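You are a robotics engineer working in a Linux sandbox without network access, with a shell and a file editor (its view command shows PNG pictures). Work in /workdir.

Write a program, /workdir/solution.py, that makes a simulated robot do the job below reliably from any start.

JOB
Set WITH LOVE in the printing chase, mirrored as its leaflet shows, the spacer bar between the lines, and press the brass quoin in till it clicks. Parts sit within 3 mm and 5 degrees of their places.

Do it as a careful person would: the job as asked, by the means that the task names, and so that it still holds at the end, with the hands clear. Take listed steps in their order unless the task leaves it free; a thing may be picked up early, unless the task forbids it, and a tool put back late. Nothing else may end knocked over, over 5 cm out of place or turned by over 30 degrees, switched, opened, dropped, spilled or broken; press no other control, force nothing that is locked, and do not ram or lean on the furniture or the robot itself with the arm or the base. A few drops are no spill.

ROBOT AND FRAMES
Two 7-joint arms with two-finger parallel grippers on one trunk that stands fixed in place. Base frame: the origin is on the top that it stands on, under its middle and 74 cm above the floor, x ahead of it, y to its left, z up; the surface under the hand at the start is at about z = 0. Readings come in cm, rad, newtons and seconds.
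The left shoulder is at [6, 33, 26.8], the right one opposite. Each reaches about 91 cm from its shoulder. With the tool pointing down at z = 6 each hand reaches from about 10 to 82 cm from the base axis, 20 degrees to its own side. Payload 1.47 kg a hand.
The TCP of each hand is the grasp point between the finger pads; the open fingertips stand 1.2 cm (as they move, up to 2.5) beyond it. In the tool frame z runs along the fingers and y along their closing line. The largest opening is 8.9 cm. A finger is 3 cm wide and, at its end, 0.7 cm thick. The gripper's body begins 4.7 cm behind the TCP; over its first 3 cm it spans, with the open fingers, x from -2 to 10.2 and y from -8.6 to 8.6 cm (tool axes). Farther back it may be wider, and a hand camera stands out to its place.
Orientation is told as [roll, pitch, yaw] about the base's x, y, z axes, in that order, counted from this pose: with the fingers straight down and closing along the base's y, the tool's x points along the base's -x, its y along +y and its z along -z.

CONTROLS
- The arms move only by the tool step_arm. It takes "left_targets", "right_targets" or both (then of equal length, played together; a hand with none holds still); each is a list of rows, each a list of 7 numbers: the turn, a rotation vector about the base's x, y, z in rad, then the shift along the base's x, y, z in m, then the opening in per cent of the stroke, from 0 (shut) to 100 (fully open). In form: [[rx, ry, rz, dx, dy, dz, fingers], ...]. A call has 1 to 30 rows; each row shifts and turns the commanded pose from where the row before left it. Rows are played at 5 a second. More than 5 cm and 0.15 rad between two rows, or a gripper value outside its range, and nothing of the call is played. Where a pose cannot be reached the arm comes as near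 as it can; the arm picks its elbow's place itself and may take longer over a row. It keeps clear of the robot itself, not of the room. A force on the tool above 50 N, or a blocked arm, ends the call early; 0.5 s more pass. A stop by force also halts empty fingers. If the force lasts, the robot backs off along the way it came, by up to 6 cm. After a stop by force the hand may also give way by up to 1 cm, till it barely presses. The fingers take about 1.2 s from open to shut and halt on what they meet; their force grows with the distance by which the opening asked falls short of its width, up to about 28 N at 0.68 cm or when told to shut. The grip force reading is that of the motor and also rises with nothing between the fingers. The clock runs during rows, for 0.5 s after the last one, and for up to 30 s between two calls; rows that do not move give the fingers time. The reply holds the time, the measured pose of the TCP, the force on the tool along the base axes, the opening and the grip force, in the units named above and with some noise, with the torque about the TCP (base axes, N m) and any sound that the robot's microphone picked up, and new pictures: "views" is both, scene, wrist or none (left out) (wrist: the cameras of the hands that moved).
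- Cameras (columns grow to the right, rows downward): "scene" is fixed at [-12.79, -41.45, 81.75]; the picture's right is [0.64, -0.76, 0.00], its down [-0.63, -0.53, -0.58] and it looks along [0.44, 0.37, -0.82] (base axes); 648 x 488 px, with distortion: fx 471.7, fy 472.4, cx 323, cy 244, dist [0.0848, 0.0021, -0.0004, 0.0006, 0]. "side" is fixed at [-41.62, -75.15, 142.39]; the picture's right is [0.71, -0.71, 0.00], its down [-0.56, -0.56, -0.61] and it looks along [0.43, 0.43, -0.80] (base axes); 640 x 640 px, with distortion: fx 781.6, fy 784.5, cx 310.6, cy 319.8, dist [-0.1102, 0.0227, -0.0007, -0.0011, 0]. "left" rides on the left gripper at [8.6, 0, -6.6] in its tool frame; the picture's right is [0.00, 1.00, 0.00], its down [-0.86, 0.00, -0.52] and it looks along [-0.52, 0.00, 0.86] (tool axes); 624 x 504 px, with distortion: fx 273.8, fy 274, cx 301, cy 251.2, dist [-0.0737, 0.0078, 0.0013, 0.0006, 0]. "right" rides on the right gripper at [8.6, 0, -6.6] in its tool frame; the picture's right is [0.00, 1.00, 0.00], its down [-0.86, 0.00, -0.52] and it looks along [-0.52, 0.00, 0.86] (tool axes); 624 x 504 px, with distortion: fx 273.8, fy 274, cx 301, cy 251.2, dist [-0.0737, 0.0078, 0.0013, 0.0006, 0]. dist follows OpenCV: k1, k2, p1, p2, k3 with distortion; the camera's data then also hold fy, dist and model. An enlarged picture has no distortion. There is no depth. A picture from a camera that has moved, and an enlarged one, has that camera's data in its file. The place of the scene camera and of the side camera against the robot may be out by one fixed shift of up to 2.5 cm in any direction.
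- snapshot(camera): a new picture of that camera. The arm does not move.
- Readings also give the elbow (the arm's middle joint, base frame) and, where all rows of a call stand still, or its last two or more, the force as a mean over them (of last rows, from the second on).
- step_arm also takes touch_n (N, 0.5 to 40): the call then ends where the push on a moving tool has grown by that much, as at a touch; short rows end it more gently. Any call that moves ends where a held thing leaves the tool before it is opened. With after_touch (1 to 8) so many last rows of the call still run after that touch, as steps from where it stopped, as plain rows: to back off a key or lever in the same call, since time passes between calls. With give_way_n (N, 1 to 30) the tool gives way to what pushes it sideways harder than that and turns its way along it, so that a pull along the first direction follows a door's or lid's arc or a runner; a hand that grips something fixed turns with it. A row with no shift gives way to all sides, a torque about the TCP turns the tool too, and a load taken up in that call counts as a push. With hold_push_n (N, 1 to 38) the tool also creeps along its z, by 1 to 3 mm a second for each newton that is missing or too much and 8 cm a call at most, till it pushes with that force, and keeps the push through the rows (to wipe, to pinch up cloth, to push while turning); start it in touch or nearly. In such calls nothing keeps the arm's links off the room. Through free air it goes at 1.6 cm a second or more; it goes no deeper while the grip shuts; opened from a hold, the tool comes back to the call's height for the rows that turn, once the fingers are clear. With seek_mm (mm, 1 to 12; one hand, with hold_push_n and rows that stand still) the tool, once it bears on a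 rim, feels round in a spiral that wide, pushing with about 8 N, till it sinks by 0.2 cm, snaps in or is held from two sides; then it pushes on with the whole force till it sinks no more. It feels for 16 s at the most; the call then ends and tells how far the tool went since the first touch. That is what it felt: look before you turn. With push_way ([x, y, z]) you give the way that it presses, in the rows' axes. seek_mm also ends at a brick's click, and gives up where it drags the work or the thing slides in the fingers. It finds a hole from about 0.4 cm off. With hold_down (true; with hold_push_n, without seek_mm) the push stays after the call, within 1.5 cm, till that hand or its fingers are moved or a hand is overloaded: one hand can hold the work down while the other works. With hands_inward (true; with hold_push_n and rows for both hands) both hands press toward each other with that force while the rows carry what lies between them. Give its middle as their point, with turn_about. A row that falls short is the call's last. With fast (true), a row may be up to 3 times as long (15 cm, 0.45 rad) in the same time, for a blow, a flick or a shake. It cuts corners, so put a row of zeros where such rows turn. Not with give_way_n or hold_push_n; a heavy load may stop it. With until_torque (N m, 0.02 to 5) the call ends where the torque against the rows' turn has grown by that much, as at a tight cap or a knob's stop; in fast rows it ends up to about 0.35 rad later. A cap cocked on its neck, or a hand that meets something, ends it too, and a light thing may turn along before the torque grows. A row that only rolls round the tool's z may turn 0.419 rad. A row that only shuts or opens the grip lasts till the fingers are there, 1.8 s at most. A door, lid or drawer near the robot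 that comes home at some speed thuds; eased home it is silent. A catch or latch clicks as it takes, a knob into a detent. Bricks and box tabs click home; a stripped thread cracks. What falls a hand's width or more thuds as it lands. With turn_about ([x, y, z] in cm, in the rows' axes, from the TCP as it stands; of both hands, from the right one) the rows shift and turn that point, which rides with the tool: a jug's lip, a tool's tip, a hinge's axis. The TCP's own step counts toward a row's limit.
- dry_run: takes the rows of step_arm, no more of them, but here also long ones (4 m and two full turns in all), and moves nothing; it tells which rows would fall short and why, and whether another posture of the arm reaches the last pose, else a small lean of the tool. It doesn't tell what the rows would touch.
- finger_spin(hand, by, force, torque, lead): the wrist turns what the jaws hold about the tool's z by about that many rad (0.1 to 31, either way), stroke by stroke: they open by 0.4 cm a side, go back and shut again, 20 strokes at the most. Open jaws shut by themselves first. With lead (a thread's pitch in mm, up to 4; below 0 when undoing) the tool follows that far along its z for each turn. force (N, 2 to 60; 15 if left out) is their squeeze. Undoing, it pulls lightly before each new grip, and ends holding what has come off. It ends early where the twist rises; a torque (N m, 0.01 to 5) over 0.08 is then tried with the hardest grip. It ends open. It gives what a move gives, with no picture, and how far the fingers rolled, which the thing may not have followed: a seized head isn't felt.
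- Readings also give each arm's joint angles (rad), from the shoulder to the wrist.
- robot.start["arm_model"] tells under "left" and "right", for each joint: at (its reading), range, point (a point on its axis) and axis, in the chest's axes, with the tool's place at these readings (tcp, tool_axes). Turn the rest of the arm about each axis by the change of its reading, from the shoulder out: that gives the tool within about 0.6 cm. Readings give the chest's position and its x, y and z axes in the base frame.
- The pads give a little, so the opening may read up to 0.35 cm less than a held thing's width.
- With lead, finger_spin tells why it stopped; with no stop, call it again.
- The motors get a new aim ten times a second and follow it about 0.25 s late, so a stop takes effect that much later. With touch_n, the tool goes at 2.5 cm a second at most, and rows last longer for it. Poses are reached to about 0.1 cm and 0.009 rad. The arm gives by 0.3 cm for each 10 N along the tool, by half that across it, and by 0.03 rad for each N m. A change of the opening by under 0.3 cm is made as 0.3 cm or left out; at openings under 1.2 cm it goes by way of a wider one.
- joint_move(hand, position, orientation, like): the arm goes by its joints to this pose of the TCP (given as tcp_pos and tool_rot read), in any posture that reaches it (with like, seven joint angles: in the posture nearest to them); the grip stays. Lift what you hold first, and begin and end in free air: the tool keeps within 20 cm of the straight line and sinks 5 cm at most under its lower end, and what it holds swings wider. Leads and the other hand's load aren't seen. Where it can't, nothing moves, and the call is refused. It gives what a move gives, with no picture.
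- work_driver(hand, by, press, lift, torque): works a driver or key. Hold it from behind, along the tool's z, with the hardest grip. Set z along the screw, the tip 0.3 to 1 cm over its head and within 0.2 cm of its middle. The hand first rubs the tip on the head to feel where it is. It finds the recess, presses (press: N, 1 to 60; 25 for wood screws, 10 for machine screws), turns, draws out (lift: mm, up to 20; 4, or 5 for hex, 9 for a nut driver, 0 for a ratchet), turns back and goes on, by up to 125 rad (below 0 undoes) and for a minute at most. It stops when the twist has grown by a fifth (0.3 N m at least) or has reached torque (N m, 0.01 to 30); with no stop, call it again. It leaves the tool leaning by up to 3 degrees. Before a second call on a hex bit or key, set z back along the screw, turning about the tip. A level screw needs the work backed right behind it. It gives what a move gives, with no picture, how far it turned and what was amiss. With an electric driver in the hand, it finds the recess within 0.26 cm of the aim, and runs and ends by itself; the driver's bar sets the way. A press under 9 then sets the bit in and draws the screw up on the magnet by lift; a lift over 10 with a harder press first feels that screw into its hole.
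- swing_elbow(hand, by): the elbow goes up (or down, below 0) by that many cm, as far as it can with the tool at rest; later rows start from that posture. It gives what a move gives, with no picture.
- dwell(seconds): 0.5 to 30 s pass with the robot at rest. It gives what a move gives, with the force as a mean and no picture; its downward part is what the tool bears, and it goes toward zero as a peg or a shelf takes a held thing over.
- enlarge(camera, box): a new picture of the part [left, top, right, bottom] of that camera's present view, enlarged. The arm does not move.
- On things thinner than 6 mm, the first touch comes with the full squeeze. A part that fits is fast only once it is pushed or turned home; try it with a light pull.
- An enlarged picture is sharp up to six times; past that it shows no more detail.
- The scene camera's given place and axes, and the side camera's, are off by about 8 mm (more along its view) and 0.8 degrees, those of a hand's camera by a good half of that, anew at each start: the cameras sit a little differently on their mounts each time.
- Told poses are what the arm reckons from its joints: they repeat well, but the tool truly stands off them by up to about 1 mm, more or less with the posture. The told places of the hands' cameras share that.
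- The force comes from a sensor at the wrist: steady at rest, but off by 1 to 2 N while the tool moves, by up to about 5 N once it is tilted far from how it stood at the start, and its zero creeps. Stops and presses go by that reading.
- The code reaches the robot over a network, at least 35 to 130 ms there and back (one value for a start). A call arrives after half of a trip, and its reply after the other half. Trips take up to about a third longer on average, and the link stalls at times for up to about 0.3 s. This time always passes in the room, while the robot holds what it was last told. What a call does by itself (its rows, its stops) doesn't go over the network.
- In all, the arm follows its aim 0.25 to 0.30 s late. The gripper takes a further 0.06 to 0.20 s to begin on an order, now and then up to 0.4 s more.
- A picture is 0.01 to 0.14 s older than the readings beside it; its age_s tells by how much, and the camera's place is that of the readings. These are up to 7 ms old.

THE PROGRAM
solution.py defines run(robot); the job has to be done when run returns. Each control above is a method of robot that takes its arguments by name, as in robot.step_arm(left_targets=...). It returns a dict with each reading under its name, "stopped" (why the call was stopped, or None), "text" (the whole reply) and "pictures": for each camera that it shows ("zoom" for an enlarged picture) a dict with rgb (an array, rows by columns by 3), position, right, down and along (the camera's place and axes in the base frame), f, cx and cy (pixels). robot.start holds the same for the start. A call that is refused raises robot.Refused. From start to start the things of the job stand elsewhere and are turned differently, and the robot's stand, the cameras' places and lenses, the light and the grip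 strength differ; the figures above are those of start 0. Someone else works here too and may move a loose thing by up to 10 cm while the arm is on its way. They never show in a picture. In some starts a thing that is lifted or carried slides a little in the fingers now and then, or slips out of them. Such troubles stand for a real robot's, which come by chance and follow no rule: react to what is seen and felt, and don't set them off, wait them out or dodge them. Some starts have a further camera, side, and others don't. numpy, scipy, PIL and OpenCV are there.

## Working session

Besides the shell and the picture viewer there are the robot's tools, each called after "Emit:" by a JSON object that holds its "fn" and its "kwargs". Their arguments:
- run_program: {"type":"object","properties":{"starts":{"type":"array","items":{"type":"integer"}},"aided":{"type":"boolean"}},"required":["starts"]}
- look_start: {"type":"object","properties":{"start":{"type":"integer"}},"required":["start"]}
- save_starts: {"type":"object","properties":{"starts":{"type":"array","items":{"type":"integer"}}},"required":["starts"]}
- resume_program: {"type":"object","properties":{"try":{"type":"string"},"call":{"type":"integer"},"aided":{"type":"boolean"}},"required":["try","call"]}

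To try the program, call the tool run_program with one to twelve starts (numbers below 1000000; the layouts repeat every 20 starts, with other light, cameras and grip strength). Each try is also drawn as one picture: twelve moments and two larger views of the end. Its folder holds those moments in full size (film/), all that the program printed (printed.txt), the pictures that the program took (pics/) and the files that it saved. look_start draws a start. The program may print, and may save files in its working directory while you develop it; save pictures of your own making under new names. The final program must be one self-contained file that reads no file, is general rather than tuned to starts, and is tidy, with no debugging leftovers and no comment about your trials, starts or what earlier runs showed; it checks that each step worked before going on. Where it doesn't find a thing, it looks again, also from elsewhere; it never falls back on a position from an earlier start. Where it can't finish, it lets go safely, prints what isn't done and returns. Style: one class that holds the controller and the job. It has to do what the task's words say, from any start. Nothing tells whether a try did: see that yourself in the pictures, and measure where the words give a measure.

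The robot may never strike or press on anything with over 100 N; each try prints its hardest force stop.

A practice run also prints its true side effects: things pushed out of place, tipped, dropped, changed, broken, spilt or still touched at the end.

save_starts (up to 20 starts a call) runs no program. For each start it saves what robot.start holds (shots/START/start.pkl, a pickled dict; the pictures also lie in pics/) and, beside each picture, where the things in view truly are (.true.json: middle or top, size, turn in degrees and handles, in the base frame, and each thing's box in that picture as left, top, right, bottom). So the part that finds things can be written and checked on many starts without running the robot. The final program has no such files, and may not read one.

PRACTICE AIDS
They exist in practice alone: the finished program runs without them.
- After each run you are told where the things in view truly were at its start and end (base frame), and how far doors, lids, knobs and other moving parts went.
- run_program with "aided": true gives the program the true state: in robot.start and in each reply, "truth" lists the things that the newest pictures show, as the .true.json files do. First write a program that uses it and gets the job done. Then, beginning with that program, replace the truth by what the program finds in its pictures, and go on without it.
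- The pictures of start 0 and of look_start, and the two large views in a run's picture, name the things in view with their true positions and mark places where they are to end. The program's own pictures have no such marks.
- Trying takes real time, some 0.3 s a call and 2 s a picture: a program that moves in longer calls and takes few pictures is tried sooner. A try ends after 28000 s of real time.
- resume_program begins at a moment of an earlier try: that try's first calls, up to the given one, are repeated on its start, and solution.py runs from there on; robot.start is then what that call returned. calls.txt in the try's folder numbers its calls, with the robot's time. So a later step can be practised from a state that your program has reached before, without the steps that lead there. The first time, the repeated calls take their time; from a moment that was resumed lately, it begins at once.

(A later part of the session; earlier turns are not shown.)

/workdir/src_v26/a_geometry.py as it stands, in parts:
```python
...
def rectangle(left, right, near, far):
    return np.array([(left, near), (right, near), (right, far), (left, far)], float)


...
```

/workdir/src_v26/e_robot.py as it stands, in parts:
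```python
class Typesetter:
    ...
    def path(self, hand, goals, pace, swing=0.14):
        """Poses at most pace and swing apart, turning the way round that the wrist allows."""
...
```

View /workdir/v/final_ten.png

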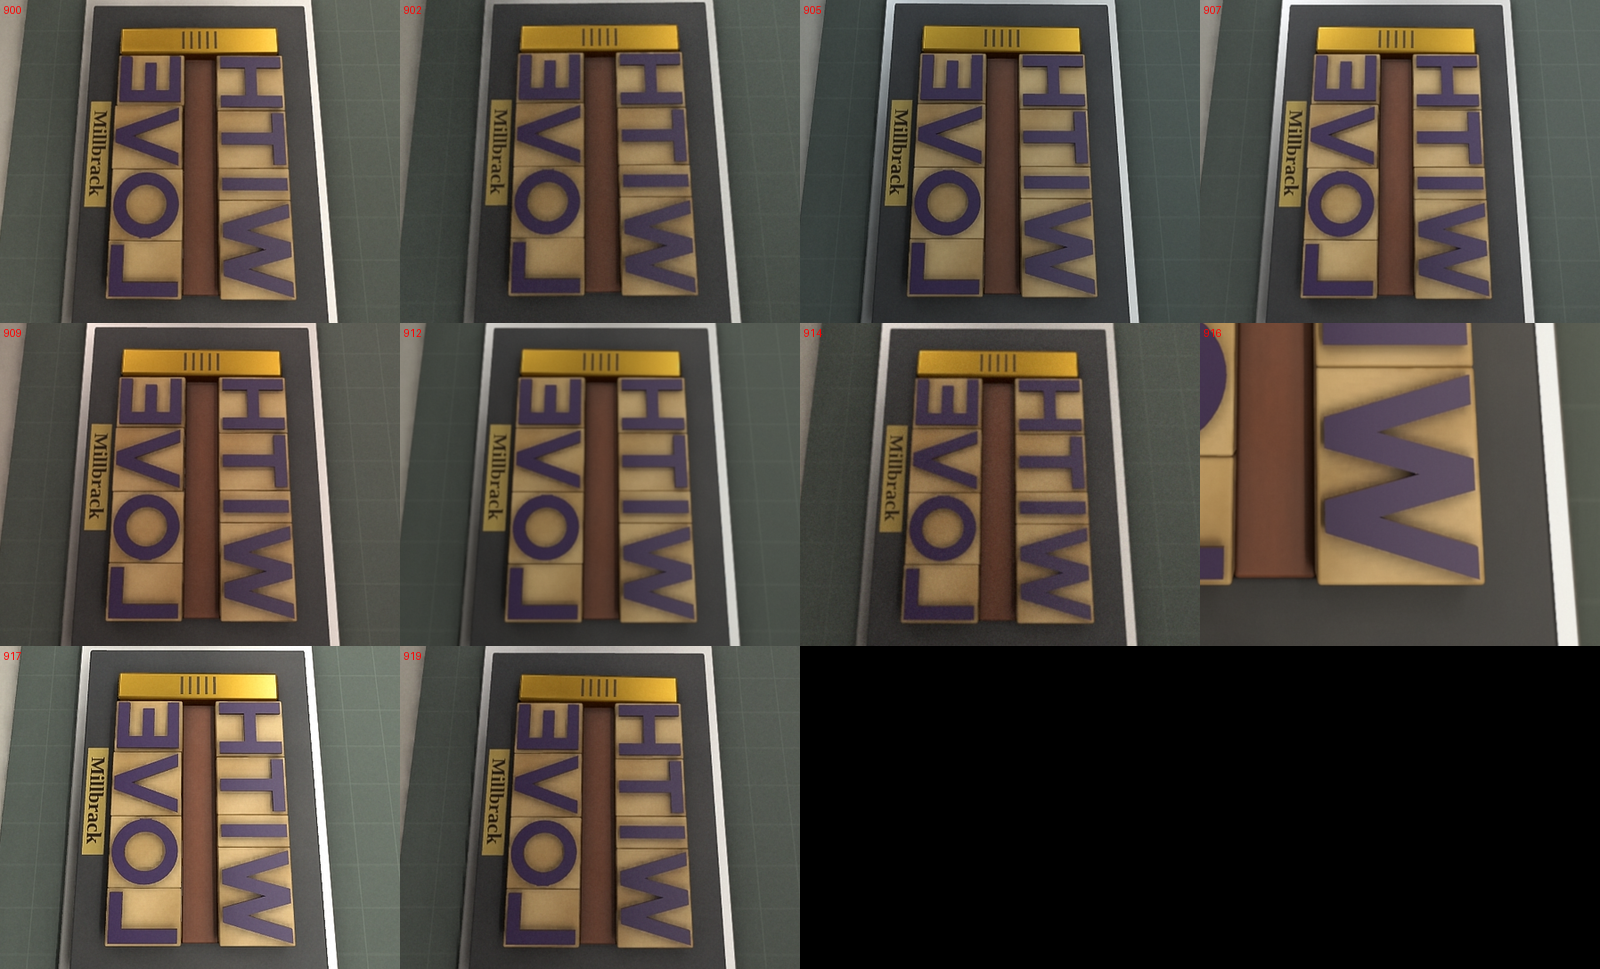

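```bash
cd /workdir && cat > fin2.py <<'EOF'
import glob, json, os, re, numpy as np
from PIL import Image, ImageDraw
runs = sorted(glob.glob('runs/038_*')+glob.glob('runs/039_*'))
def load(d):
    calls=[l.split() for l in open(d+'/calls.txt')]
    tok=''.join({'step_arm':'S','enlarge':'E','dry_run':'D','joint_move':'J'}.get(c[3],'?') for c in calls)
    t=[float(c[1]) for c in calls]
    ns=sorted(int(os.path.basename(p).split('_')[0]) for p in glob.glob(d+'/pics/*_zoom.png'))
    es=[i for i,c in enumerate(tok) if c=='E']
    return tok,t,dict(zip(es,ns)),len(es),len(ns)
if __name__=='__main__':
  for d in runs:
    tok,t,pic,a,b=load(d)
    print(d,a,b)
    print('  ',re.sub(r'(.)\1+',lambda m:f'{m.group(1)}{len(m.group(0))}',tok[tok.index('D'):]))
EOF
python fin2.py; ls runs/039_start916/pics/*.png | tail -16 | xargs -n1 basename | tr '\n' ' '
```

```text
runs/038_start900 211 211
   DSEDSEDSE6DSE7S2JSESESESESESESEDSE8DSE7S2D3SE2S5EDSE2S10E3S2D3SE4DS2E3DSE2D3SE2S5EDSE2S10E4D3SE2S5EDSE2S11E4DSE12S2JDSE10D3SE3S5EDSE2S13E4S2D3SE3S5EDSE2S13E3DS8DSE8D2S2D11SE3S5EDSES6E2D3SE3S5EDSE2S12E3D3SE2S5EDSE2S13E5D3SE2S5EDSE2S12E5S2JD3SE2S5EDSE2S15E4D3SE2S5EDSE2S12E5SDSE13DS7DSE13S2J
runs/038_start902 185 185
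   DSEDSEDSE7DSE6S2JSESESESESESESEDSE7DSE7S2D3SE3S5EDSE2S11E3S2D3SE2S5EDSE2S11E4D3SE3S5EDSE2S10E4S2JD3SE2S5EDSE2S13E4S2JD3SE2S5EDSE2S13E3DS9DSE8D2S2D34SE2S5EDSES6E2D3SE3S5EDSE2S15E3D4S2D5S2E2S5EDSE2S14E5S2JD3SE2S5EDSE2S14E5S2JD3S2E2S5EDSES6E2D3SE3S5EDSE2S13E4D3SE2S5EDSE2S9E5SDSE13DS7DSE13S2J
runs/038_start905 220 220
   DSEDSEDSE7DSE7S3ESESESESESESEDSE6DSE6S2D3SE2S5EDSE2S13E3S2JD3SE3S5EDSE2S12E4D3SE2S5EDSE2S12E4S2D3SE3S5EDSE2S11E4S2JD3SE2S5EDSE2S9E3DS10DSE8DSES2DSE11DSE11DSE4S2DSE10D2S2D13SE2S5EDSES6E2D3SE2S5EDSE2S15E3S2JD15SE2S5EDSES6E2D3SE3S5EDSE2S14E5S2JD3SE2S5EDSE2S14E5S2D3SE2S5EDSE2S15E4D3SE2S5EDSE2S12E5SDSE13DS5DSE13S2
runs/038_start907 198 198
   DSEDSEDSE5DSE5S3ESESESESESESEDSE7DSE7S2D3SE2S5EDS2E2S10E3S2D3SE3S5EDSE2S12E4D3SE2S5EDSE2S13E4S2D4SE2S5EDSE2S11E4S2JD3SE2S5EDSE2S10E3DS7DSE8D2S2JD11SE2S5EDSES6E2D3SE2S5EDSE2S15E3S2JD3SE2S5EDSE2S13E5S2D3SE2S5EDSE2S14E5S2JDS2EDS2EDS2ED3SE2S5EDSES6E2DSE6DSED3SE3S5EDS2ES6E2D3SE2S5EDSE2S16E4D3SE2S5EDSE2S9DSE2S11E5SDSE13DS6DSE13S2
runs/038_start909 212 212
   DSEDSEDSE7DSE7S3ESESESESESESEDSE8DSE6S2D3SE2S5EDSE2S13E3D3SE3S5EDSE2S13E4S2D3SE2S5EDSE2S11E4S2D3SE3S5EDSE2S12E4S2D3SE2S5EDSE2S10E3DS7DSE8D2S2D23S2E2S5EDS2ES6E2D3SE2S5EDSE2S15E3S2D3SE2S5EDSE2DSEDSE2S12E6SDSE11D3S2E9S5EDSE2S14E5S2JD3SE4S5EDSE2S16E5S2D3SE2S5EDSE2S14E4D3SE2S5EDSE2S12E5SDSE13DS5DSE13S2
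runs/039_start912 222 222
   DSEDSEDSE7DSE6S3ESESESESESESEDSE7DSE7S2D3SE2S5EDS2E2S12E3S2D3SE2S5EDSE2S11E4D3SE2S5EDSE2S10E4S2D7SE3S5EDSE2S11E4SDSE7S2D3SE6S5EDSES6E2SDSE6SDSE6D3SE3S5EDSE2S12E4S2D3SE2S5EDSE2S12E4DS9DSE8D2S2D12SE2S5EDSES6E2D3S2E2S5EDSE2S12E3S2JD7SE2S5EDSE2S14E5D3S2E2S5EDS2E2S15E5D3SE2S5EDSES6E2D3S2E2S5EDSE2S12E4S2JD3SE2S5EDSE2S12E5SDSE13DS6DSE13S2
runs/039_start914 192 192
   DSEDSEDSE7DSE6S3ESESESESESESEDSE5DSE7S2JD13SE2S4E4D2S2JD13SE2S5EDSES6E2D3SE3S5EDSE2S12E3S2JD3SE2S5EDSE2S11E4D3SE4S5EDSE2S11E4S2JD3SE3S5EDSE2S13E4S2D3SE2S5EDSE2S12E3DS10DSE8D2S2D14SE2S5EDSES6E2D3SE3S5EDSE2S14E3D3S2E2S5EDSE2S14E5DSE2D3SE2S5EDSE2S14E5S2D3SE2S5EDSE2S14E4D3SE2S5EDSE2S10E5SDSE13DS5DSE13S2
runs/039_start916 195 195
   DSEDSEDSE6DSE5S3ESESESESESESEDSE8DSE7S2JD3SE2S5EDSE2S10E3S2JD3SE4S5EDSE2S12E4D2S2JD3SE4S5EDSE2S11E4S2JD16SE2S5EDSES6E2D3SE3S5EDSE2S13E4S2D3SE2S5EDSE2S13E3DS9DSE8D2S2D123S2E2S5EDS2ES6E2D3S2E3S5EDSE2S14E3D3SE2S5EDSE2S16E5S2JD3SE3S5E4D3SE2S5EDSE2S13E5S2JD3SE4S5EDSE2S15E4D3SE2S5EDSE2S10E5SDSE13DS5DSE13S2
runs/039_start917 183 183
   DSEDSEDSE7DSE5S3ESESESESESESEDSE8DSE5S2D7SE2S5EDSES6E2D3SE3S5EDSE2S13E3S2JD3SE2S5EDSE2S12E4D3SE2S5EDSE2S12E4S2D3SE3S5E4D3SE3S5EDSE2S13E4S2JD3SE2S5EDSE2S9E3DS9DSE8D3SE3S5EDSE2S15E3S2D3SE2S5EDSE2S16E5S2D3SE2S5EDSE2S12E5S2D3SE2S5EDSE2S15E4D3SE2S5EDSE2S10E5SDSE13DS7DSE13S2
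runs/039_start919 278 278
   DSEDSEDSE6DSE5S3ESESESESESESEDSE8DSE8S2D3SE2S5EDSE2S12E3S2D3SE3S5EDSE2S13E4D3SE2S5EDSE2S11E4D3SE2S5EDSE2S11E4SDSE7D3SE6S5EDSES6E2SDSE6D3SE5D3SE3S5EDSE2S11E4SDSE7D3SE6S5EDSES6E2SDSE6D3SE5S5EDSDSE9D3SE5S5EDSE2S12E4D3SE3S5EDSE2S9E4D3SE2S5EDSE2S12E3DS9DSE8D2S2JD162SE2S5EDSES6E2D3S2E2S5EDSE2S12E3S2JD3SE2S5EDSE2S14E5S2D3SE2S5DSE2D3S2E2S5EDSE2S13E5S2JD3SE2S5EDSE2S15E4D3SE2S5EDSE2S10E5SDSE13DS7DSE13S2
722_zoom.png 723_zoom.png 724_zoom.png 733_zoom.png 734_zoom.png 736_zoom.png 737_zoom.png 738_zoom.png 739_zoom.png 740_zoom.png 741_zoom.png 742_zoom.png 743_zoom.png 744_zoom.png 745_zoom.png 746_zoom.png 
```

```bash
cd /workdir && cat > fin3.py <<'EOF'
import sys,re,glob
from fin2 import *
def sheet(items,out,cols=6,w=266):
    h=int(w*504/624); rows=-(-len(items)//cols)
    M=Image.new('RGB',(w*cols,h*rows))
    for i,(p,lab) in enumerate(items):
        im=Image.open(p).convert('RGB').resize((w,h),Image.LANCZOS)
        dr=ImageDraw.Draw(im); dr.rectangle((0,0,150,12),fill=(255,255,255)); dr.text((2,0),lab,fill=(200,0,0))
        M.paste(im,(w*(i%cols),h*(i//cols)))
    M.save(out)
def around(start,pat,before,after,nth=0):
    d=[r for r in runs if r.endswith(str(start))][0]
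    tok,t,pic,_,_=load(d)
    m=list(re.finditer(pat,tok))[nth]
    pos=m.start(1)
    es=sorted(pic); b=[e for e in es if e<pos][-before:] if before else []; a=[e for e in es if e>=pos][:after]
    return [(f'{d}/pics/{pic[e]:03d}_zoom.png',f'{start} call {e+1} {t[e]:.0f}s') for e in b+a]
if __name__=='__main__':
    it=[]
    it+=around(914,r'DSEE(SSSS)EEEE',2,4)
    it+=around(916,r'DSEEE(SSSSS)EEEED',2,4)
    it+=around(917,r'DSEEE(SSSSS)EEEED',2,4)
    it+=around(907,r'EE(S{9})DSEE',3,3)
    it+=[('runs/039_start916/pics/733_zoom.png','916 end')]
    sheet(it,'v/s.png')
EOF
python fin3.py
```

```text
(no output)
```

View /workdir/v/s.png

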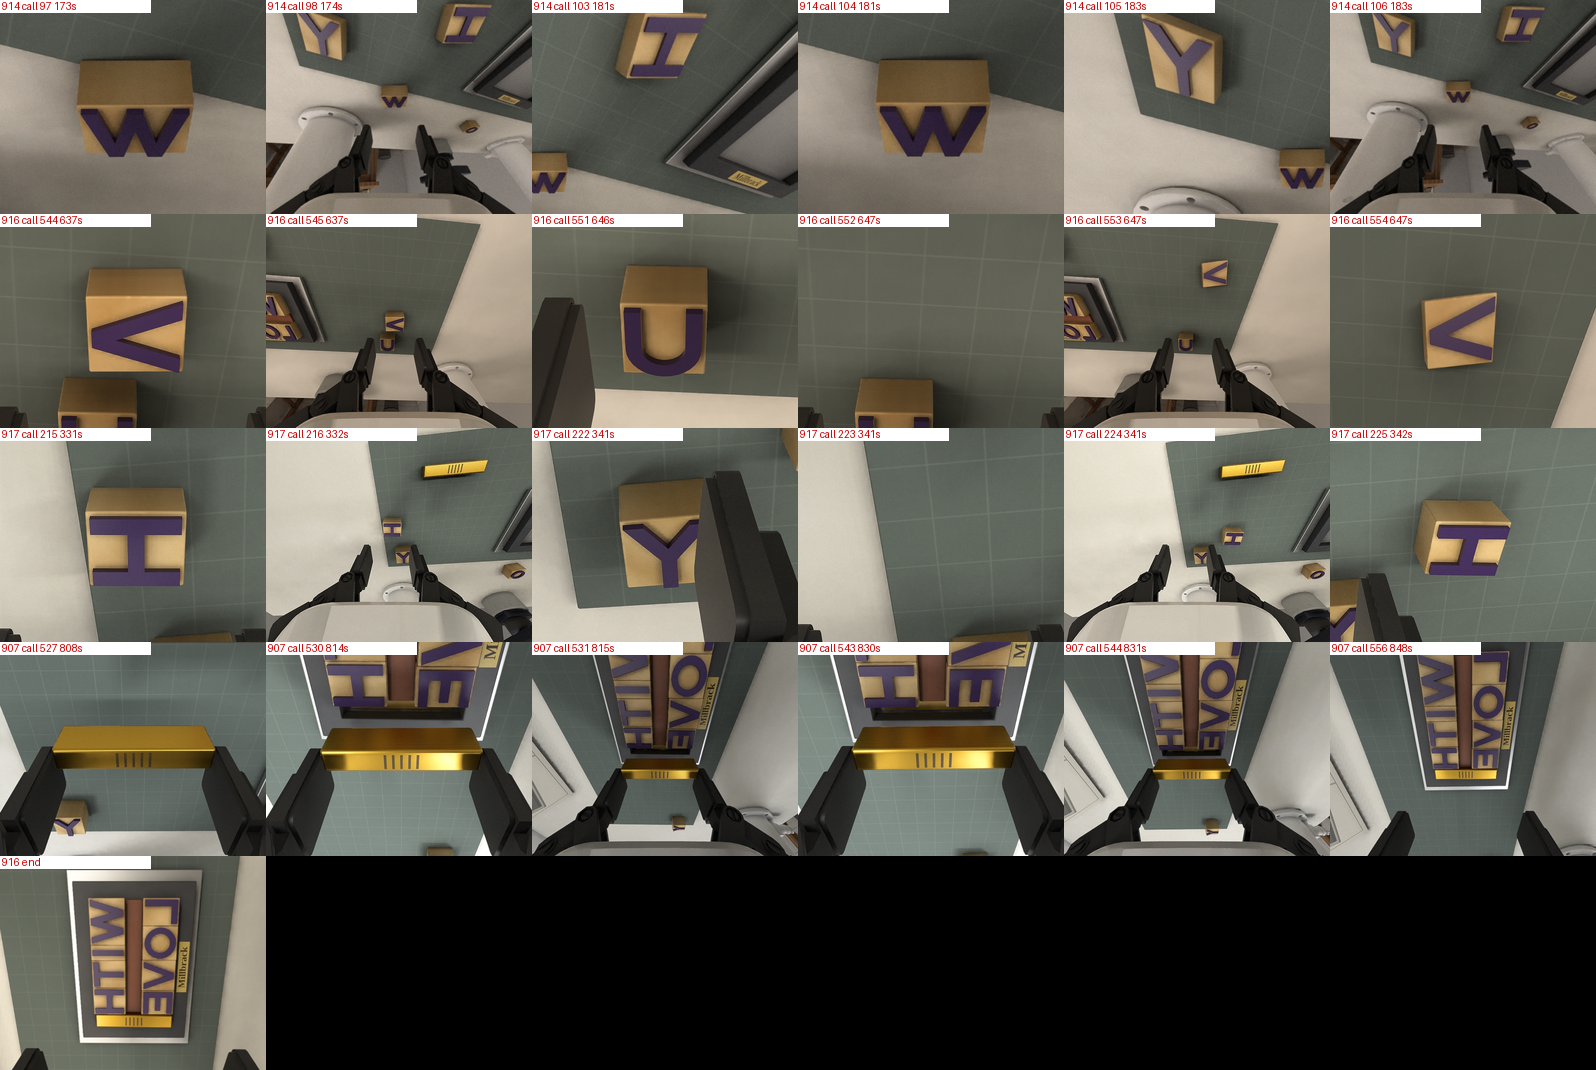

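```bash
cd /workdir && cat > fin4.py <<'EOF'
from fin3 import *
it=[]
it+=around(912,r'E4?EEE(SDSE{7}SSDDDSE{6})',7,5)
it+=around(919,r'EEEE(SDSE{7}DDDSE{6})',7,5,0)
it+=around(919,r'EEEE(SDSE{7}DDDSE{6})',7,5,1)
sheet(it,'v/s.png')
it=[]
it+=around(919,r'SSSSSE(DSDSE{9})',3,9)
it+=around(919,r'ESSSSS(DSEED)',2,4)
it+=around(909,r'EE(DSEDSEES{12})',3,9)
it+=around(909,r'(DDDSSE{9}SSSSS)',1,5)
sheet(it,'v/s2.png')
EOF
python fin4.py
```

```text
(no output)
```

View /workdir/v/s.png

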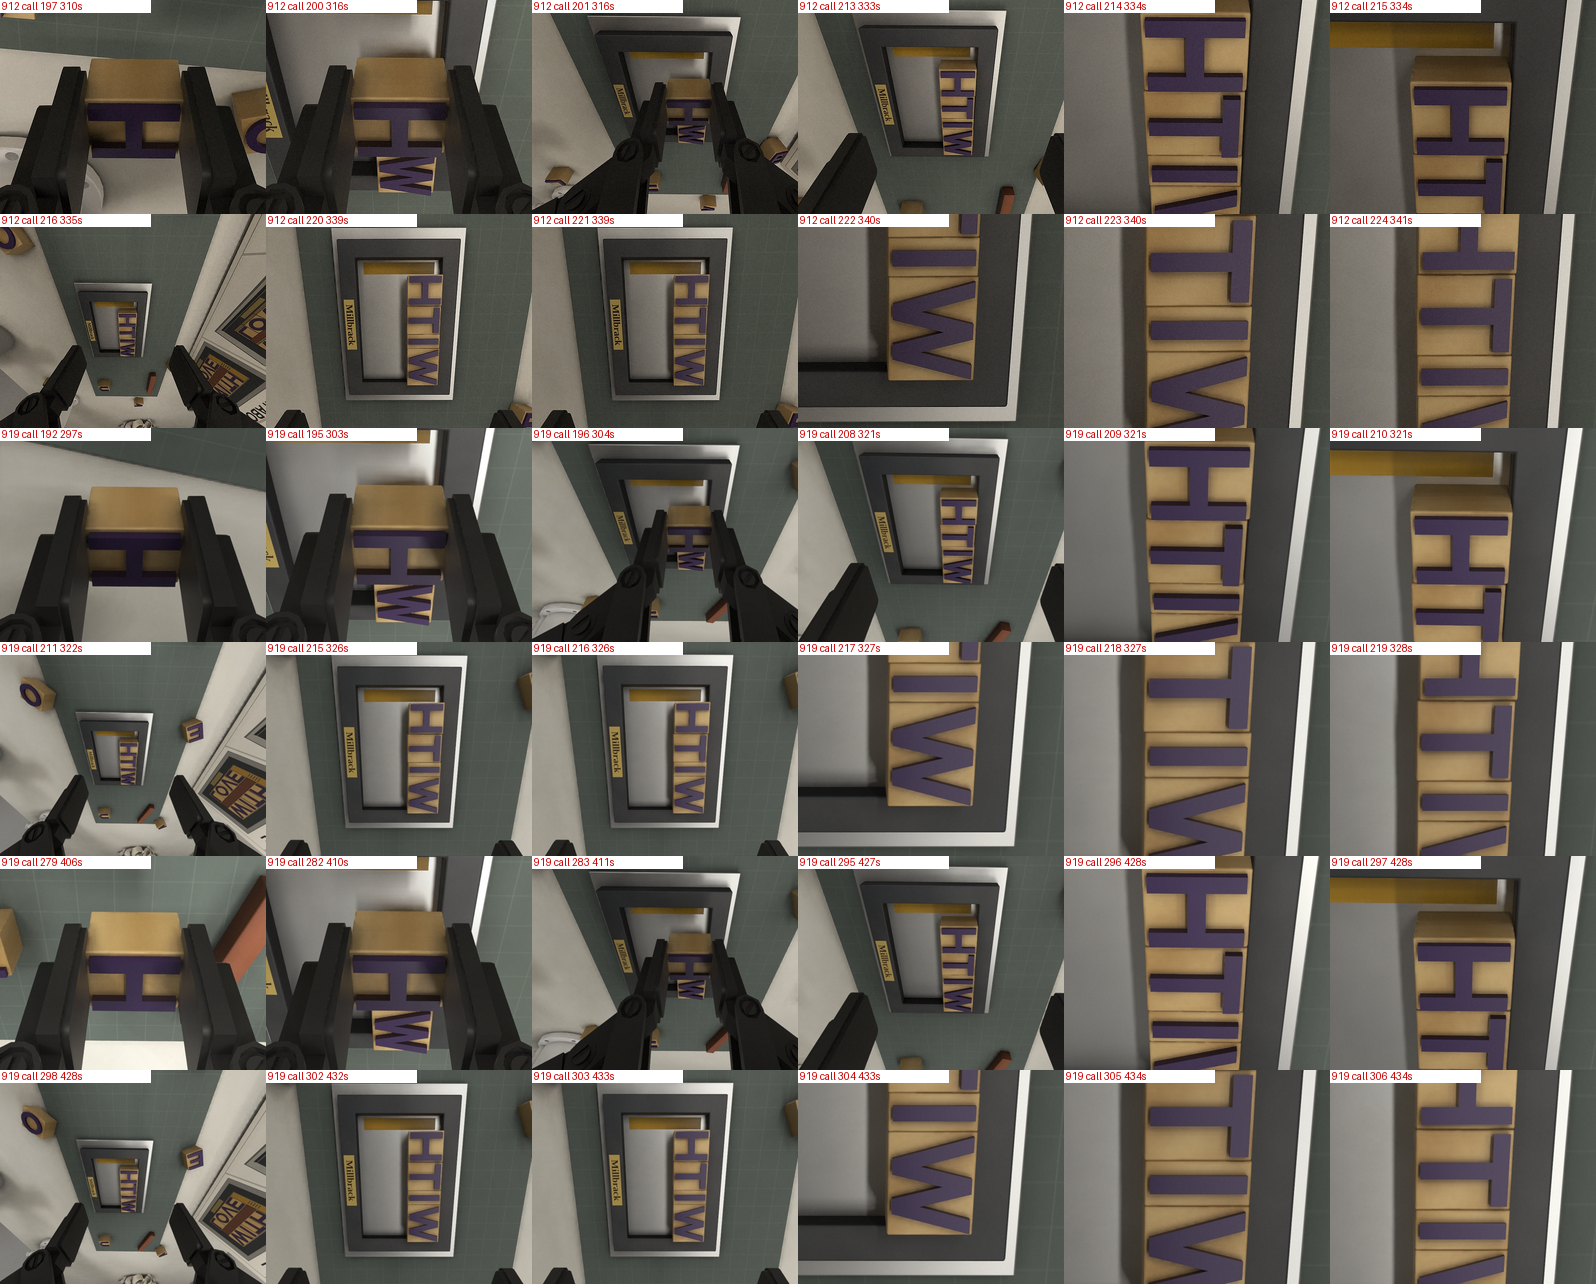

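View /workdir/v/s2.png

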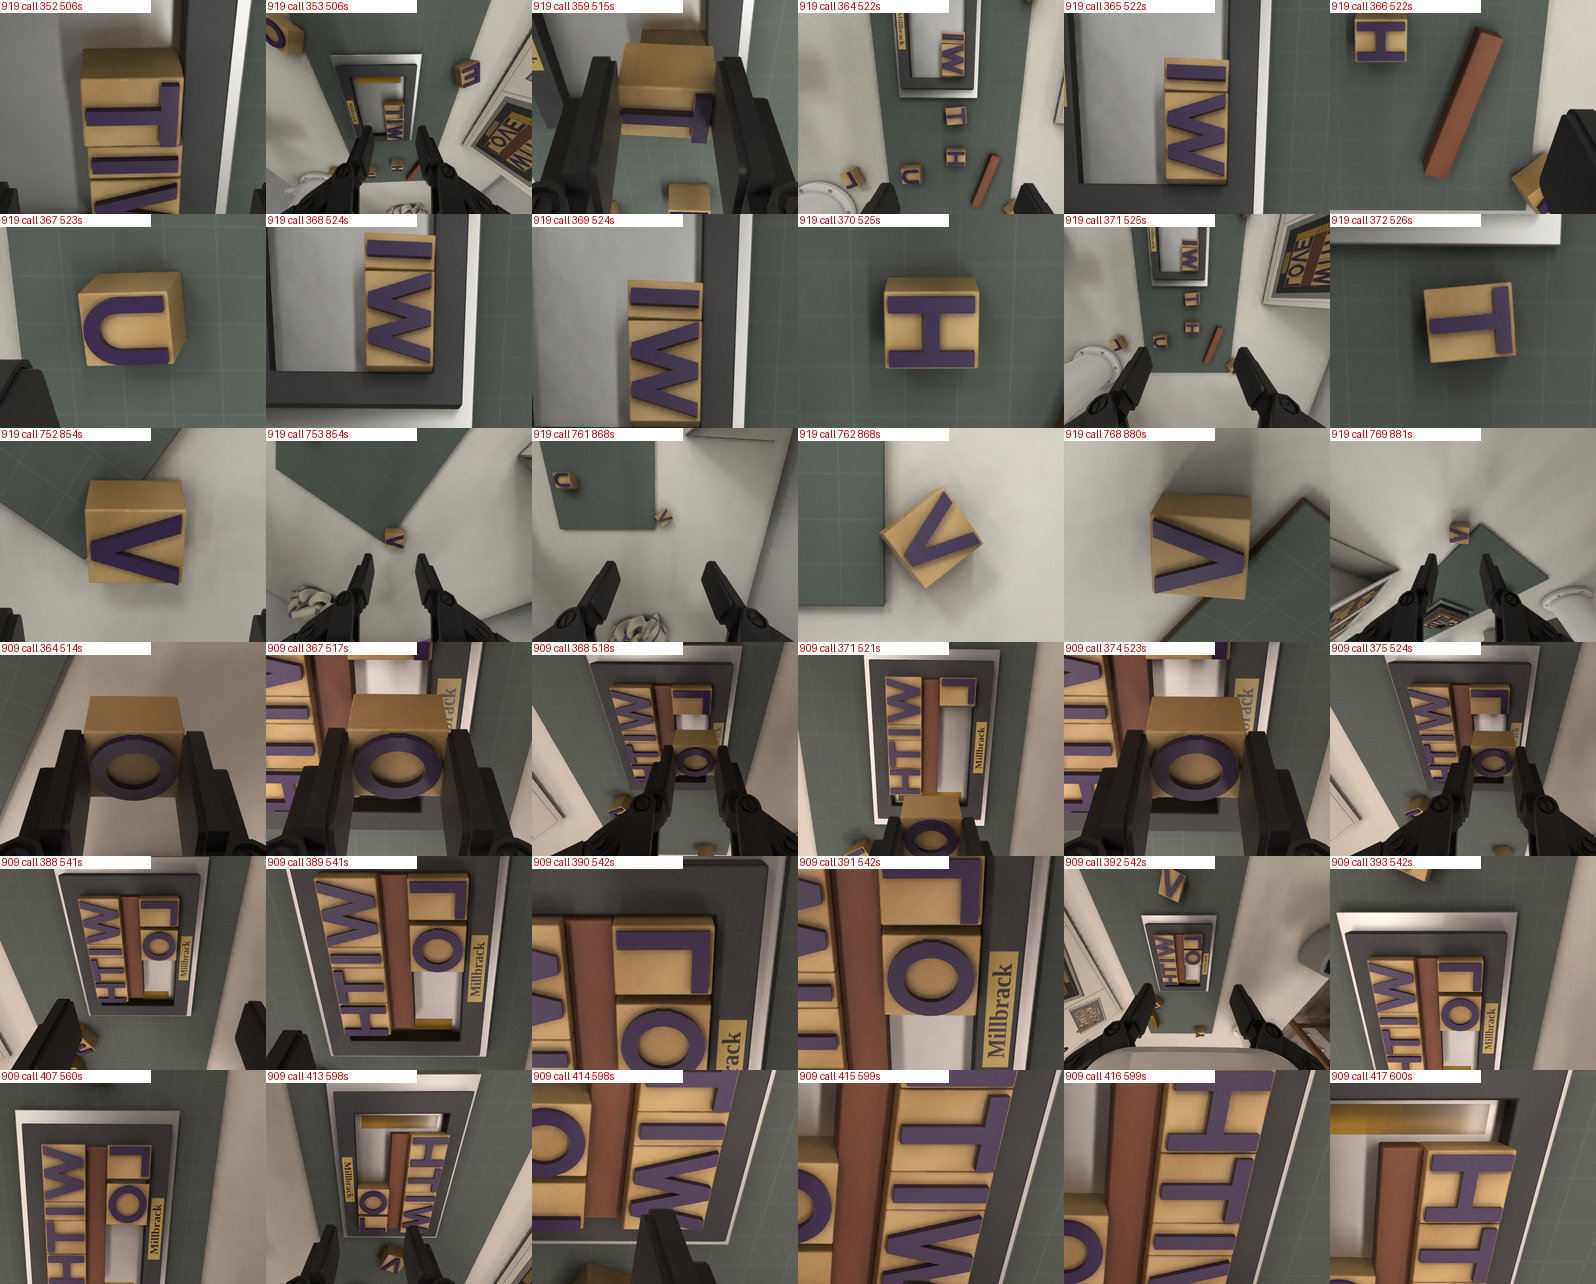

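```bash
cd /workdir && cat src/c_parts.py | sed -n 1,330p
```

```text
# ---------------------------------------------------------------- the parts

WOOD, INK, BROWN, BRASS = 1, 2, 3, 4
# Redness and yellowness against the board's green; material 0 is the background.
TINTS = np.array([(0.0, 0.0, 0), (0.1, 0.0, 0), (0.24, 0.27, WOOD), (0.05, 0.24, WOOD), (0.2, -0.3, INK),
                  (0.45, 0.16, BROWN), (0.2, 0.65, BRASS)], np.float32)
RELIEF = 0.25
BEVEL = 0.012
LINE_PITCH = 0.4


def arc(half_width, half_height, y, start, end):
    angles = np.radians(np.linspace(start, end, abs(end - start) // 15 + 1))
    return list(zip(half_width * np.cos(angles), y + half_height * np.sin(angles)))


def mirrored(half):
    return half + [(-x, y) for x, y in half[::-1] if x > 1e-6]


def make_shape(size, material, outline=None):
    """A block; a letter has its glyph raised on top of it."""
    half = np.array(size) / 2
    shape = Record(half=half, low=-half, high=half, material=material, outline=None, anchor=np.zeros(3))
    if outline:
        shape.outline, shape.high = np.array(outline), half - RELIEF * Z
        shape.stencil = np.zeros((250, 250), np.uint8)
        paint(shape.stencil, (shape.outline + 2.5) * 50 - 0.5, 1)
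        shape.anchor = np.r_[(np.argwhere(shape.stencil).mean(0)[::-1] + 0.5) / 50 - 2.5, half[2] - RELIEF / 2]
    return shape


def make_letter(width, outline):
    return make_shape((width, 3.23, 2.33), WOOD, outline)


SHAPES = {
    "W": make_letter(4.02, mirrored([(0, 0.37), (0.5, -1.465), (1.08, -1.465), (1.86, 1.465), (1.29, 1.465),
                                    (0.78, -0.42), (0.29, 1.465)])),
    "I": make_letter(1.41, mirrored([(0.275, -1.465), (0.275, 1.465)])),
    "T": make_letter(2.66, mirrored([(0.275, -1.465), (0.275, 0.92), (1.19, 0.92), (1.19, 1.465)])),
    "H": make_letter(2.77, mirrored([(0.69, -0.275), (0.69, -1.465), (1.24, -1.465), (1.24, 1.465), (0.69, 1.465),
                                     (0.69, 0.275)])),
    "L": make_letter(2.31, [(-1.02, -1.465), (1.02, -1.465), (1.02, 1.465), (0.47, 1.465), (0.47, -0.92), (-1.02, -0.92)]),
    "O": make_letter(3.06, arc(1.39, 1.465, 0, 0, 360) + arc(0.84, 0.92, 0, 360, 0)),
    "V": make_letter(2.97, mirrored([(0.3, -1.465), (1.34, 1.465), (0.76, 1.465), (0, -0.68)])),
    "E": make_letter(2.52, [(-1.11, -1.465), (1.11, -1.465), (1.11, 1.465), (-1.11, 1.465), (-1.11, 0.92), (0.56, 0.92),
                           (0.56, 0.275), (-0.8, 0.275), (-0.8, -0.275), (0.56, -0.275), (0.56, -0.92), (-1.11, -0.92)]),
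    "U": make_letter(2.87, mirrored(arc(1.29, 1.215, -0.25, -90, 0) + [(1.29, 1.465), (0.74, 1.465)]
                                    + arc(0.73, 0.655, -0.25, 0, -90))),
    "Y": make_letter(3.19, mirrored([(0.275, -1.465), (0.275, -0.09), (1.46, 1.465), (0.79, 1.465), (0, 0.44)])),
    "spacer": make_shape((10.82, 1.6, 1.4), BROWN),
    "quoin": make_shape((1.36, 7.86, 2.0), BRASS),
}
LETTERS = [name for name, shape in SHAPES.items() if shape.outline is not None]
RESTS = [turn(np.pi / 2 * np.array(axis)) for axis in ((0, 0, 0), X, -X, Y, -Y, 2 * Y)]
LOOSE = np.array([1.0, 1.0, 0.6, 0.3, 0.3, 0.3])
SEATED = np.array([1.0, 1.0, 1e-3, 1e-4, 1e-4, 0.3])


def block(part, margin=0.0):
    return part.pose, SHAPES[part.name].half + margin


def materials(rgb, white):
    """Each pixel's material, and the warmth of its colour."""
    tint = tints(np.float32(rgb) * np.float32(90 / white))
    nearest = np.argmin([cv2.magnitude(tint[..., 0] - red, tint[..., 1] - yellow) for red, yellow, _ in TINTS], axis=0)
    return np.uint8(TINTS[:, 2])[nearest], tint @ np.float32([0.5, 1.0])


def as_shown(shape, labels):
    """Dull or glaring brass has the colour of wood, and deep wood that of brass."""
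    return labels if shape.material == BROWN else np.where((labels == WOOD) | (labels == BRASS), shape.material, labels)


def appearance(shape, poses, eye, rays):
    """The material that each ray meets first, for each of these poses of a part."""
    axes = np.float32(poses[:, :3, :3].swapaxes(1, 2))
    origins = axes @ np.float32(eye - poses[:, :3, 3])[..., None]
    steps = axes @ np.float32(rays.T) + np.float32(1e-7)
    one, other = ((np.float32(limit)[:, None] - origins) / steps for limit in (shape.low, shape.high))
    enter = np.minimum(one, other).max(1)
    enter[enter > np.maximum(one, other).min(1)] = np.inf
    shown = np.uint8(np.isfinite(enter)) * np.uint8(shape.material)
    if shape.outline is not None:
        for height in np.float32(shape.half[2] - RELIEF * np.array([0.0, 0.45, 0.9])):
            length = (height - origins[:, 2]) / steps[:, 2]
            cells = np.clip((origins[:, :2] + length[:, None] * steps[:, :2] + 2.5) * 50, 0, 249).astype(np.int16)
            shown[(shape.stencil[cells[:, 1], cells[:, 0]] > 0) & (length < enter)] = INK
    return shown


def patch(view, free, point, radius, step):
    """Rays step apart through a disc round a point, with the material seen; -1 where it is hidden, -2 where mimicked."""
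    eye = view.pose[:3, 3]
    across = unit(np.cross(point - eye, view.pose[:3, 1]))
    ticks = np.arange(-radius, radius + step / 2, step)
    grid = np.array(np.meshgrid(ticks, ticks)).reshape(2, -1).T
    targets = point + grid[np.hypot(*grid.T) <= radius] @ [across, unit(np.cross(point - eye, across))]
    columns, rows = np.round(project(view, targets)).astype(int).T
    inside = (rows >= 0) & (rows < free.shape[0]) & (columns >= 0) & (columns < free.shape[1])
    rows, columns = rows * inside, columns * inside
    shows = np.int8(free[rows, columns] * inside)
    return unit(targets - eye), np.where(shows > 0, np.int8(view.labels[rows, columns]), shows - 1)


def gain(shown, seen):
    """How much of the picture a part explains, less what it gets wrong; the glyph counts double."""
    worth = np.where(shown == seen, 1, -1) * np.where((shown == INK) | (seen == INK), 2, 1)
    return (worth * ((shown > 0) & (seen >= 0))).sum(-1)


def areas(view, free, shape, pose, step=0.06):
    """The gain, then in square cm: the part, what shows of it, what of that is right, and the same two for the glyph."""
    rays, seen = patch(view, free, pose[:3, 3], np.linalg.norm(shape.half) + 0.3, step)
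    shown, seen = appearance(shape, pose[None], view.pose[:3, 3], rays)[0], as_shown(shape, seen)
    whole, shows = (shown > 0) & (seen >= -1), (shown > 0) & (seen >= 0)
    inked, right = shows & ((shown == INK) | (seen == INK)), shows & (shown == seen)
    nearness = (20 / np.linalg.norm(pose[:3, 3] - view.pose[:3, 3])) ** 2
    return np.r_[gain(shown, seen) * nearness, np.sum([whole, shows, right, inked, inked & right], axis=1)] * step ** 2


def facing(view, pose):
    """The cosine of the angle at which the camera sees a part's top."""
    return unit(view.pose[:3, 3] - pose[:3, 3]) @ pose[:3, 2]


def shows_lines(view, free, pose):
    """Whether the quoin's grip lines show on the face that this pose has for its top."""
    along = np.arange(-2.5, 2.5, 0.05) * LINE_PITCH
    points = np.stack(np.meshgrid([-0.3, 0, 0.3], along, SHAPES["quoin"].half[2]), -1)[:, :, 0]
    pixels = project(view, carry(pose, points))
    light = np.log(sample(np.float32(view.rgb), pixels).mean(1) + 8)
    ripple = np.abs(np.exp(2j * np.pi * along / LINE_PITCH) @ light).max() / len(along)
    return facing(view, pose) > 0.25 and sample(free, pixels).min() > 0.99 and ripple > 0.04


def part_edges(shape, eye):
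    """The edges that show from a point in the part's frame: 0 outline, 1 crease, 2 glyph."""
    edges = []
    for axis, signs in product(range(3), product((-1, 1), repeat=2)):
        way, others = np.eye(3)[axis], [k for k in range(3) if k != axis]
        normals = np.eye(3)[others] * np.array(signs)[:, None]
        corner = np.where(normals.sum(0) > 0, shape.high, shape.low) * (1 - way)
        fronts = normals @ unit(eye - corner)
        if fronts.max() > 0 and not 0 < fronts.min() < 0.2:
            spots = np.arange(shape.low[axis] + 0.25, shape.high[axis] - 0.2, 0.15)
            edges += [(*corner + spot * way - BEVEL * normals.sum(0), *way, *normals.sum(0), fronts.min() > 0)
                      for spot in spots]
    if shape.outline is not None and unit(eye - shape.half * Z)[2] > 0.2:
        flat, ways, outward = along_outline(shape.outline, 0.12, 0.1)
        heights = shape.half[2] - RELIEF * (((eye[:2] - flat) * outward[:, :2]).sum(1) > 0)
        edges += list(np.c_[flat, heights, ways, outward, np.full(len(flat), 2)])
    edges = np.array(edges)
    return edges[:, :3], edges[:, 3:6], edges[:, 6:9], edges[:, 9].astype(int)


def sight_part(view, free, shape, pose, reach):
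    """Looks for a part's edges within reach of where this pose has them.

    Gives the sighting, and how many points of the glyph's edge were found and looked for.
    Glare pales the colours, so a step in warmth counts as well as a change of material.
    """
    eye, axes = view.pose[:3, 3], pose[:3, :3].T
    points, ways, outward, kinds = part_edges(shape, carry(inverse(pose), eye))
    world = carry(pose, points)
    flank = unit(np.cross(ways @ axes, world - eye))
    flank *= np.where((flank * (outward @ axes)).sum(1) < 0, -1, 1)[:, None]
    scale = view.f / np.linalg.norm(eye - pose[:3, 3])
    lag = int(np.clip(0.06 * scale, 2, 5))
    offsets = np.arange(-round(max(reach * scale, 2)) - lag, round(max(reach * scale, 2)) + lag + 1.0)
    labels = as_shown(shape, view.labels)
    layers = np.float32(np.dstack([labels == shape.material, labels == INK, view.warmth, free]))
    cuts, pixels, normals = cross_sections(view, layers, world, ways @ axes, flank, offsets)
    colours = cross_sections(view, np.float32(view.rgb), world, ways @ axes, flank, offsets)[0]
    steep = np.linalg.norm(gaussian_filter1d(colours, 1.0, axis=1, order=1, mode="nearest"), axis=2)[:, lag:-lag]
    body, ink, warmth, shows = np.moveaxis(cuts[:, :-2 * lag], 2, 0)
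    body_out, ink_out, warmth_out, shows_out = np.moveaxis(cuts[:, 2 * lag:], 2, 0)
    warmer, cooler = (np.clip(sign * (warmth - warmth_out) / 0.06 - 1.3, 0, 1) for sign in (1, -1))
    gates = [np.maximum(body, warmer * (1 - ink)) * (1 - body_out - ink_out), body * body_out,
             np.maximum(ink, cooler * (1 - body)) * (1 - ink_out)]
    shows = np.minimum(shows, shows_out) > 0.99
    curves = np.sqrt(steep * np.maximum(np.choose(kinds[:, None], gates), 0) * shows)
    found, strength = peaks(curves * (1 - 0.3 * (offsets[lag:-lag] / offsets[-lag - 1]) ** 2), offsets[lag:-lag])
    good = strength > np.where(kinds == 1, 2.0, 1.4)
    glyph = (kinds == 2) & shows.all(1)
    return (view, points[good], (pixels + found[:, None] * normals)[good], normals[good]), (sum(glyph & good), sum(glyph))


def fit_part(sights, name, pose, spread=LOOSE):
    """Fits a part to some pictures, each with its free pixels, and tells how well that went.

    found: it is there. sure: its glyph or its grip lines show, so its name and its top are known.
    match: how many of its edge points lie on edges.
    """
    shape, prior, misses = SHAPES[name], pose, np.zeros(0)
    for reach in (0.5, 0.35, 0.25, 0.15, 0.08):
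        sightings, tallies = zip(*(sight_part(view, free, shape, pose, reach) for view, free in sights))
        if sum(len(sighting[1]) for sighting in sightings) < 12:
            break
        pose, misses = settle(pose, sightings, prior, spread, reach / 2.5)
    traced, glyph = np.sum(tallies, axis=0)
    score, whole, shows, right, inked, inked_right = sum(areas(view, free, shape, pose) for view, free in sights)
    coloured = right > 0.82 * shows and inked_right >= 0.75 * inked - 0.25 * len(sights)
    found = shows > 0.25 * whole and (coloured or traced > max(30, 0.85 * glyph) and right > 0.4 * shows)
    if name == "spacer":
        sure = True
        score *= 1.04 if abs(pose[2, 2]) > 0.9 else 1.0
    elif name == "quoin":
        sure = any(shows_lines(view, free, pose) for view, free in sights)
        score *= 1.3 if sure else 1.0 - 0.02 * sum(facing(view, pose) > 0.25 for view, _ in sights)
    else:
        sure = inked_right > 0.8 and any(facing(view, pose) > 0.5 for view, _ in sights)
    return Record(name=name, pose=pose, score=score, match=np.sum(np.abs(misses) < 0.03), share=shows / max(whole, 1e-3),
                  found=found, sure=found and sure)


def upward(pose):
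    """The axis of a part that points most nearly up, in its own frame."""
    axis = np.abs(pose[2, :3]).argmax()
    return np.eye(3)[axis] * np.sign(pose[2, axis])


def seated(sights, part, level, obstacles):
    """A part that lies about flat on this level is fitted again as resting there, which is more exact."""
    up, way = upward(part.pose), part.pose[:3, 3] - sights[0][0].pose[:3, 3]
    drop = part.pose[2, 3] - level - np.abs(up) @ SHAPES[part.name].half
    lean = np.cross(part.pose[:3, :3] @ up, Z)
    if drop > 0.03 * np.linalg.norm(way) or np.linalg.norm(lean) > 0.3:
        return part
    fit = fit_part(sights, part.name, nudged(part.pose, np.r_[-way * drop / way[2], lean]), SEATED)
    as_good = fit.score > 0.9 * part.score if np.linalg.norm(lean) < 0.08 else fit.match > 0.7 * part.match
    return fit if fit.found and as_good and clearance([block(fit)], obstacles) > -0.4 else part


def best_fit(sights, options, obstacles):
    """Fits the most promising of some (gain, name, pose) and gives the best; it should rest on something."""
    fits = [fit_part(sights, name, pose) for _, name, pose in sorted(options, key=lambda option: -option[0])[:10]]
    return max(fits, key=lambda part: part.score * np.interp(abs(clearance([block(part)], obstacles)), (0.2, 1.2), (1, 0.88)))


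def look_alikes(sights, part):
    """Every (gain, name, pose) that would fill about the same space as this part."""
    size, options = SHAPES[part.name].half, []
    for name, rest, quarter in product(LETTERS if part.name in LETTERS else [part.name], RESTS, range(4)):
        axes = turn(quarter * np.pi / 2 * Z) @ rest
        alike = np.abs(np.abs(axes) @ SHAPES[name].half - size).max() < 0.35
        if alike and (name in LETTERS or axes.diagonal()[size.argmax()] > 0.5):
            pose = part.pose @ frame(axes=axes)
            options.append((sum(areas(view, free, SHAPES[name], pose, 0.1)[0] for view, free in sights), name, pose))
    return options


def patches(view, mask, new, least):
    """The middle pixel, the place and the radius of each patch of the mask that has least square cm of new pixels."""
    mask = cv2.morphologyEx(np.uint8(mask), cv2.MORPH_CLOSE, np.ones((3, 3), np.uint8))
    count, numbers, stats, middles = cv2.connectedComponentsWithStats(mask)
    for (_, _, width, height, _), pixel, area in zip(stats[1:], middles[1:], np.bincount(numbers[new], minlength=count)[1:]):
        point = on_level(view, pixel, 1.8)
        scale = view.f / carry(inverse(view.pose), point)[2]
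        if area > least * scale ** 2:
            yield pixel, point, np.hypot(width, height) / 2 / scale


def guesses(view, free, names, pixel, by_glyph, grounds):
    """Likely (gain, name, pose) for a part whose middle or glyph shows at this pixel."""
    return [(each, name, pose) for name, ground in product(names, grounds)
            for each, pose in zip(*likely_poses(view, free, name, pixel, by_glyph, ground))]


def likely_poses(view, free, name, pixel, by_glyph, ground):
    """The gain and the best pose for each way in which a part may lie: flat, propped up or wedged on an edge."""
    shape, eye = SHAPES[name], view.pose[:3, 3]
    rests = RESTS + [turn(0.35 * turn(angle * Z) @ X) for angle in np.radians(np.arange(0, 360, 60)) if by_glyph]
    rests += [turn(0.9 * axis) for axis in (X, -X, Y, -Y) if by_glyph]
    if shape.outline is None:
        along, across, slopes = (X, Y, (0, 0.2, -0.2)) if name == "spacer" else (Y, X, (0, 0.2, -0.2, np.pi / 2))
        rests = [turn(slope * across) @ turn(roll * along) for slope, roll in product(slopes, (0, np.pi / 2))]
    yaws = np.arange(0, 360, 15) if shape.outline is not None else np.arange(0, 180, 4)
    axes = np.array([turn(yaw * Z) @ rest for rest in rests for yaw in np.radians(yaws)])
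    anchors = axes @ (shape.anchor * by_glyph)
    heights = ground + np.abs(axes[:, 2]) @ shape.half + anchors[:, 2]
    poses = np.tile(np.eye(4), (len(axes), 1, 1))
    poses[:, :3, :3], poses[:, :3, 3] = axes, on_level(view, pixel, heights[:, None]) - anchors
    rays, seen = patch(view, free, on_level(view, pixel, 2.5), max(3.4, shape.half.max() + 1.2), 0.22)

    def best_of_each(poses):
        gains = gain(appearance(shape, poses, eye, rays), as_shown(shape, seen)).reshape(len(rests), -1)
        return gains.max(1), poses.reshape(len(rests), -1, 4, 4)[np.arange(len(rests)), gains.argmax(1)]

    shifts = [(x, y, 0) for x, y in product((0, -0.4, 0.4, -0.8, 0.8), repeat=2)]
    return best_of_each(np.array([shifted(pose, shift) for pose in best_of_each(poses)[1] for shift in shifts]))
```

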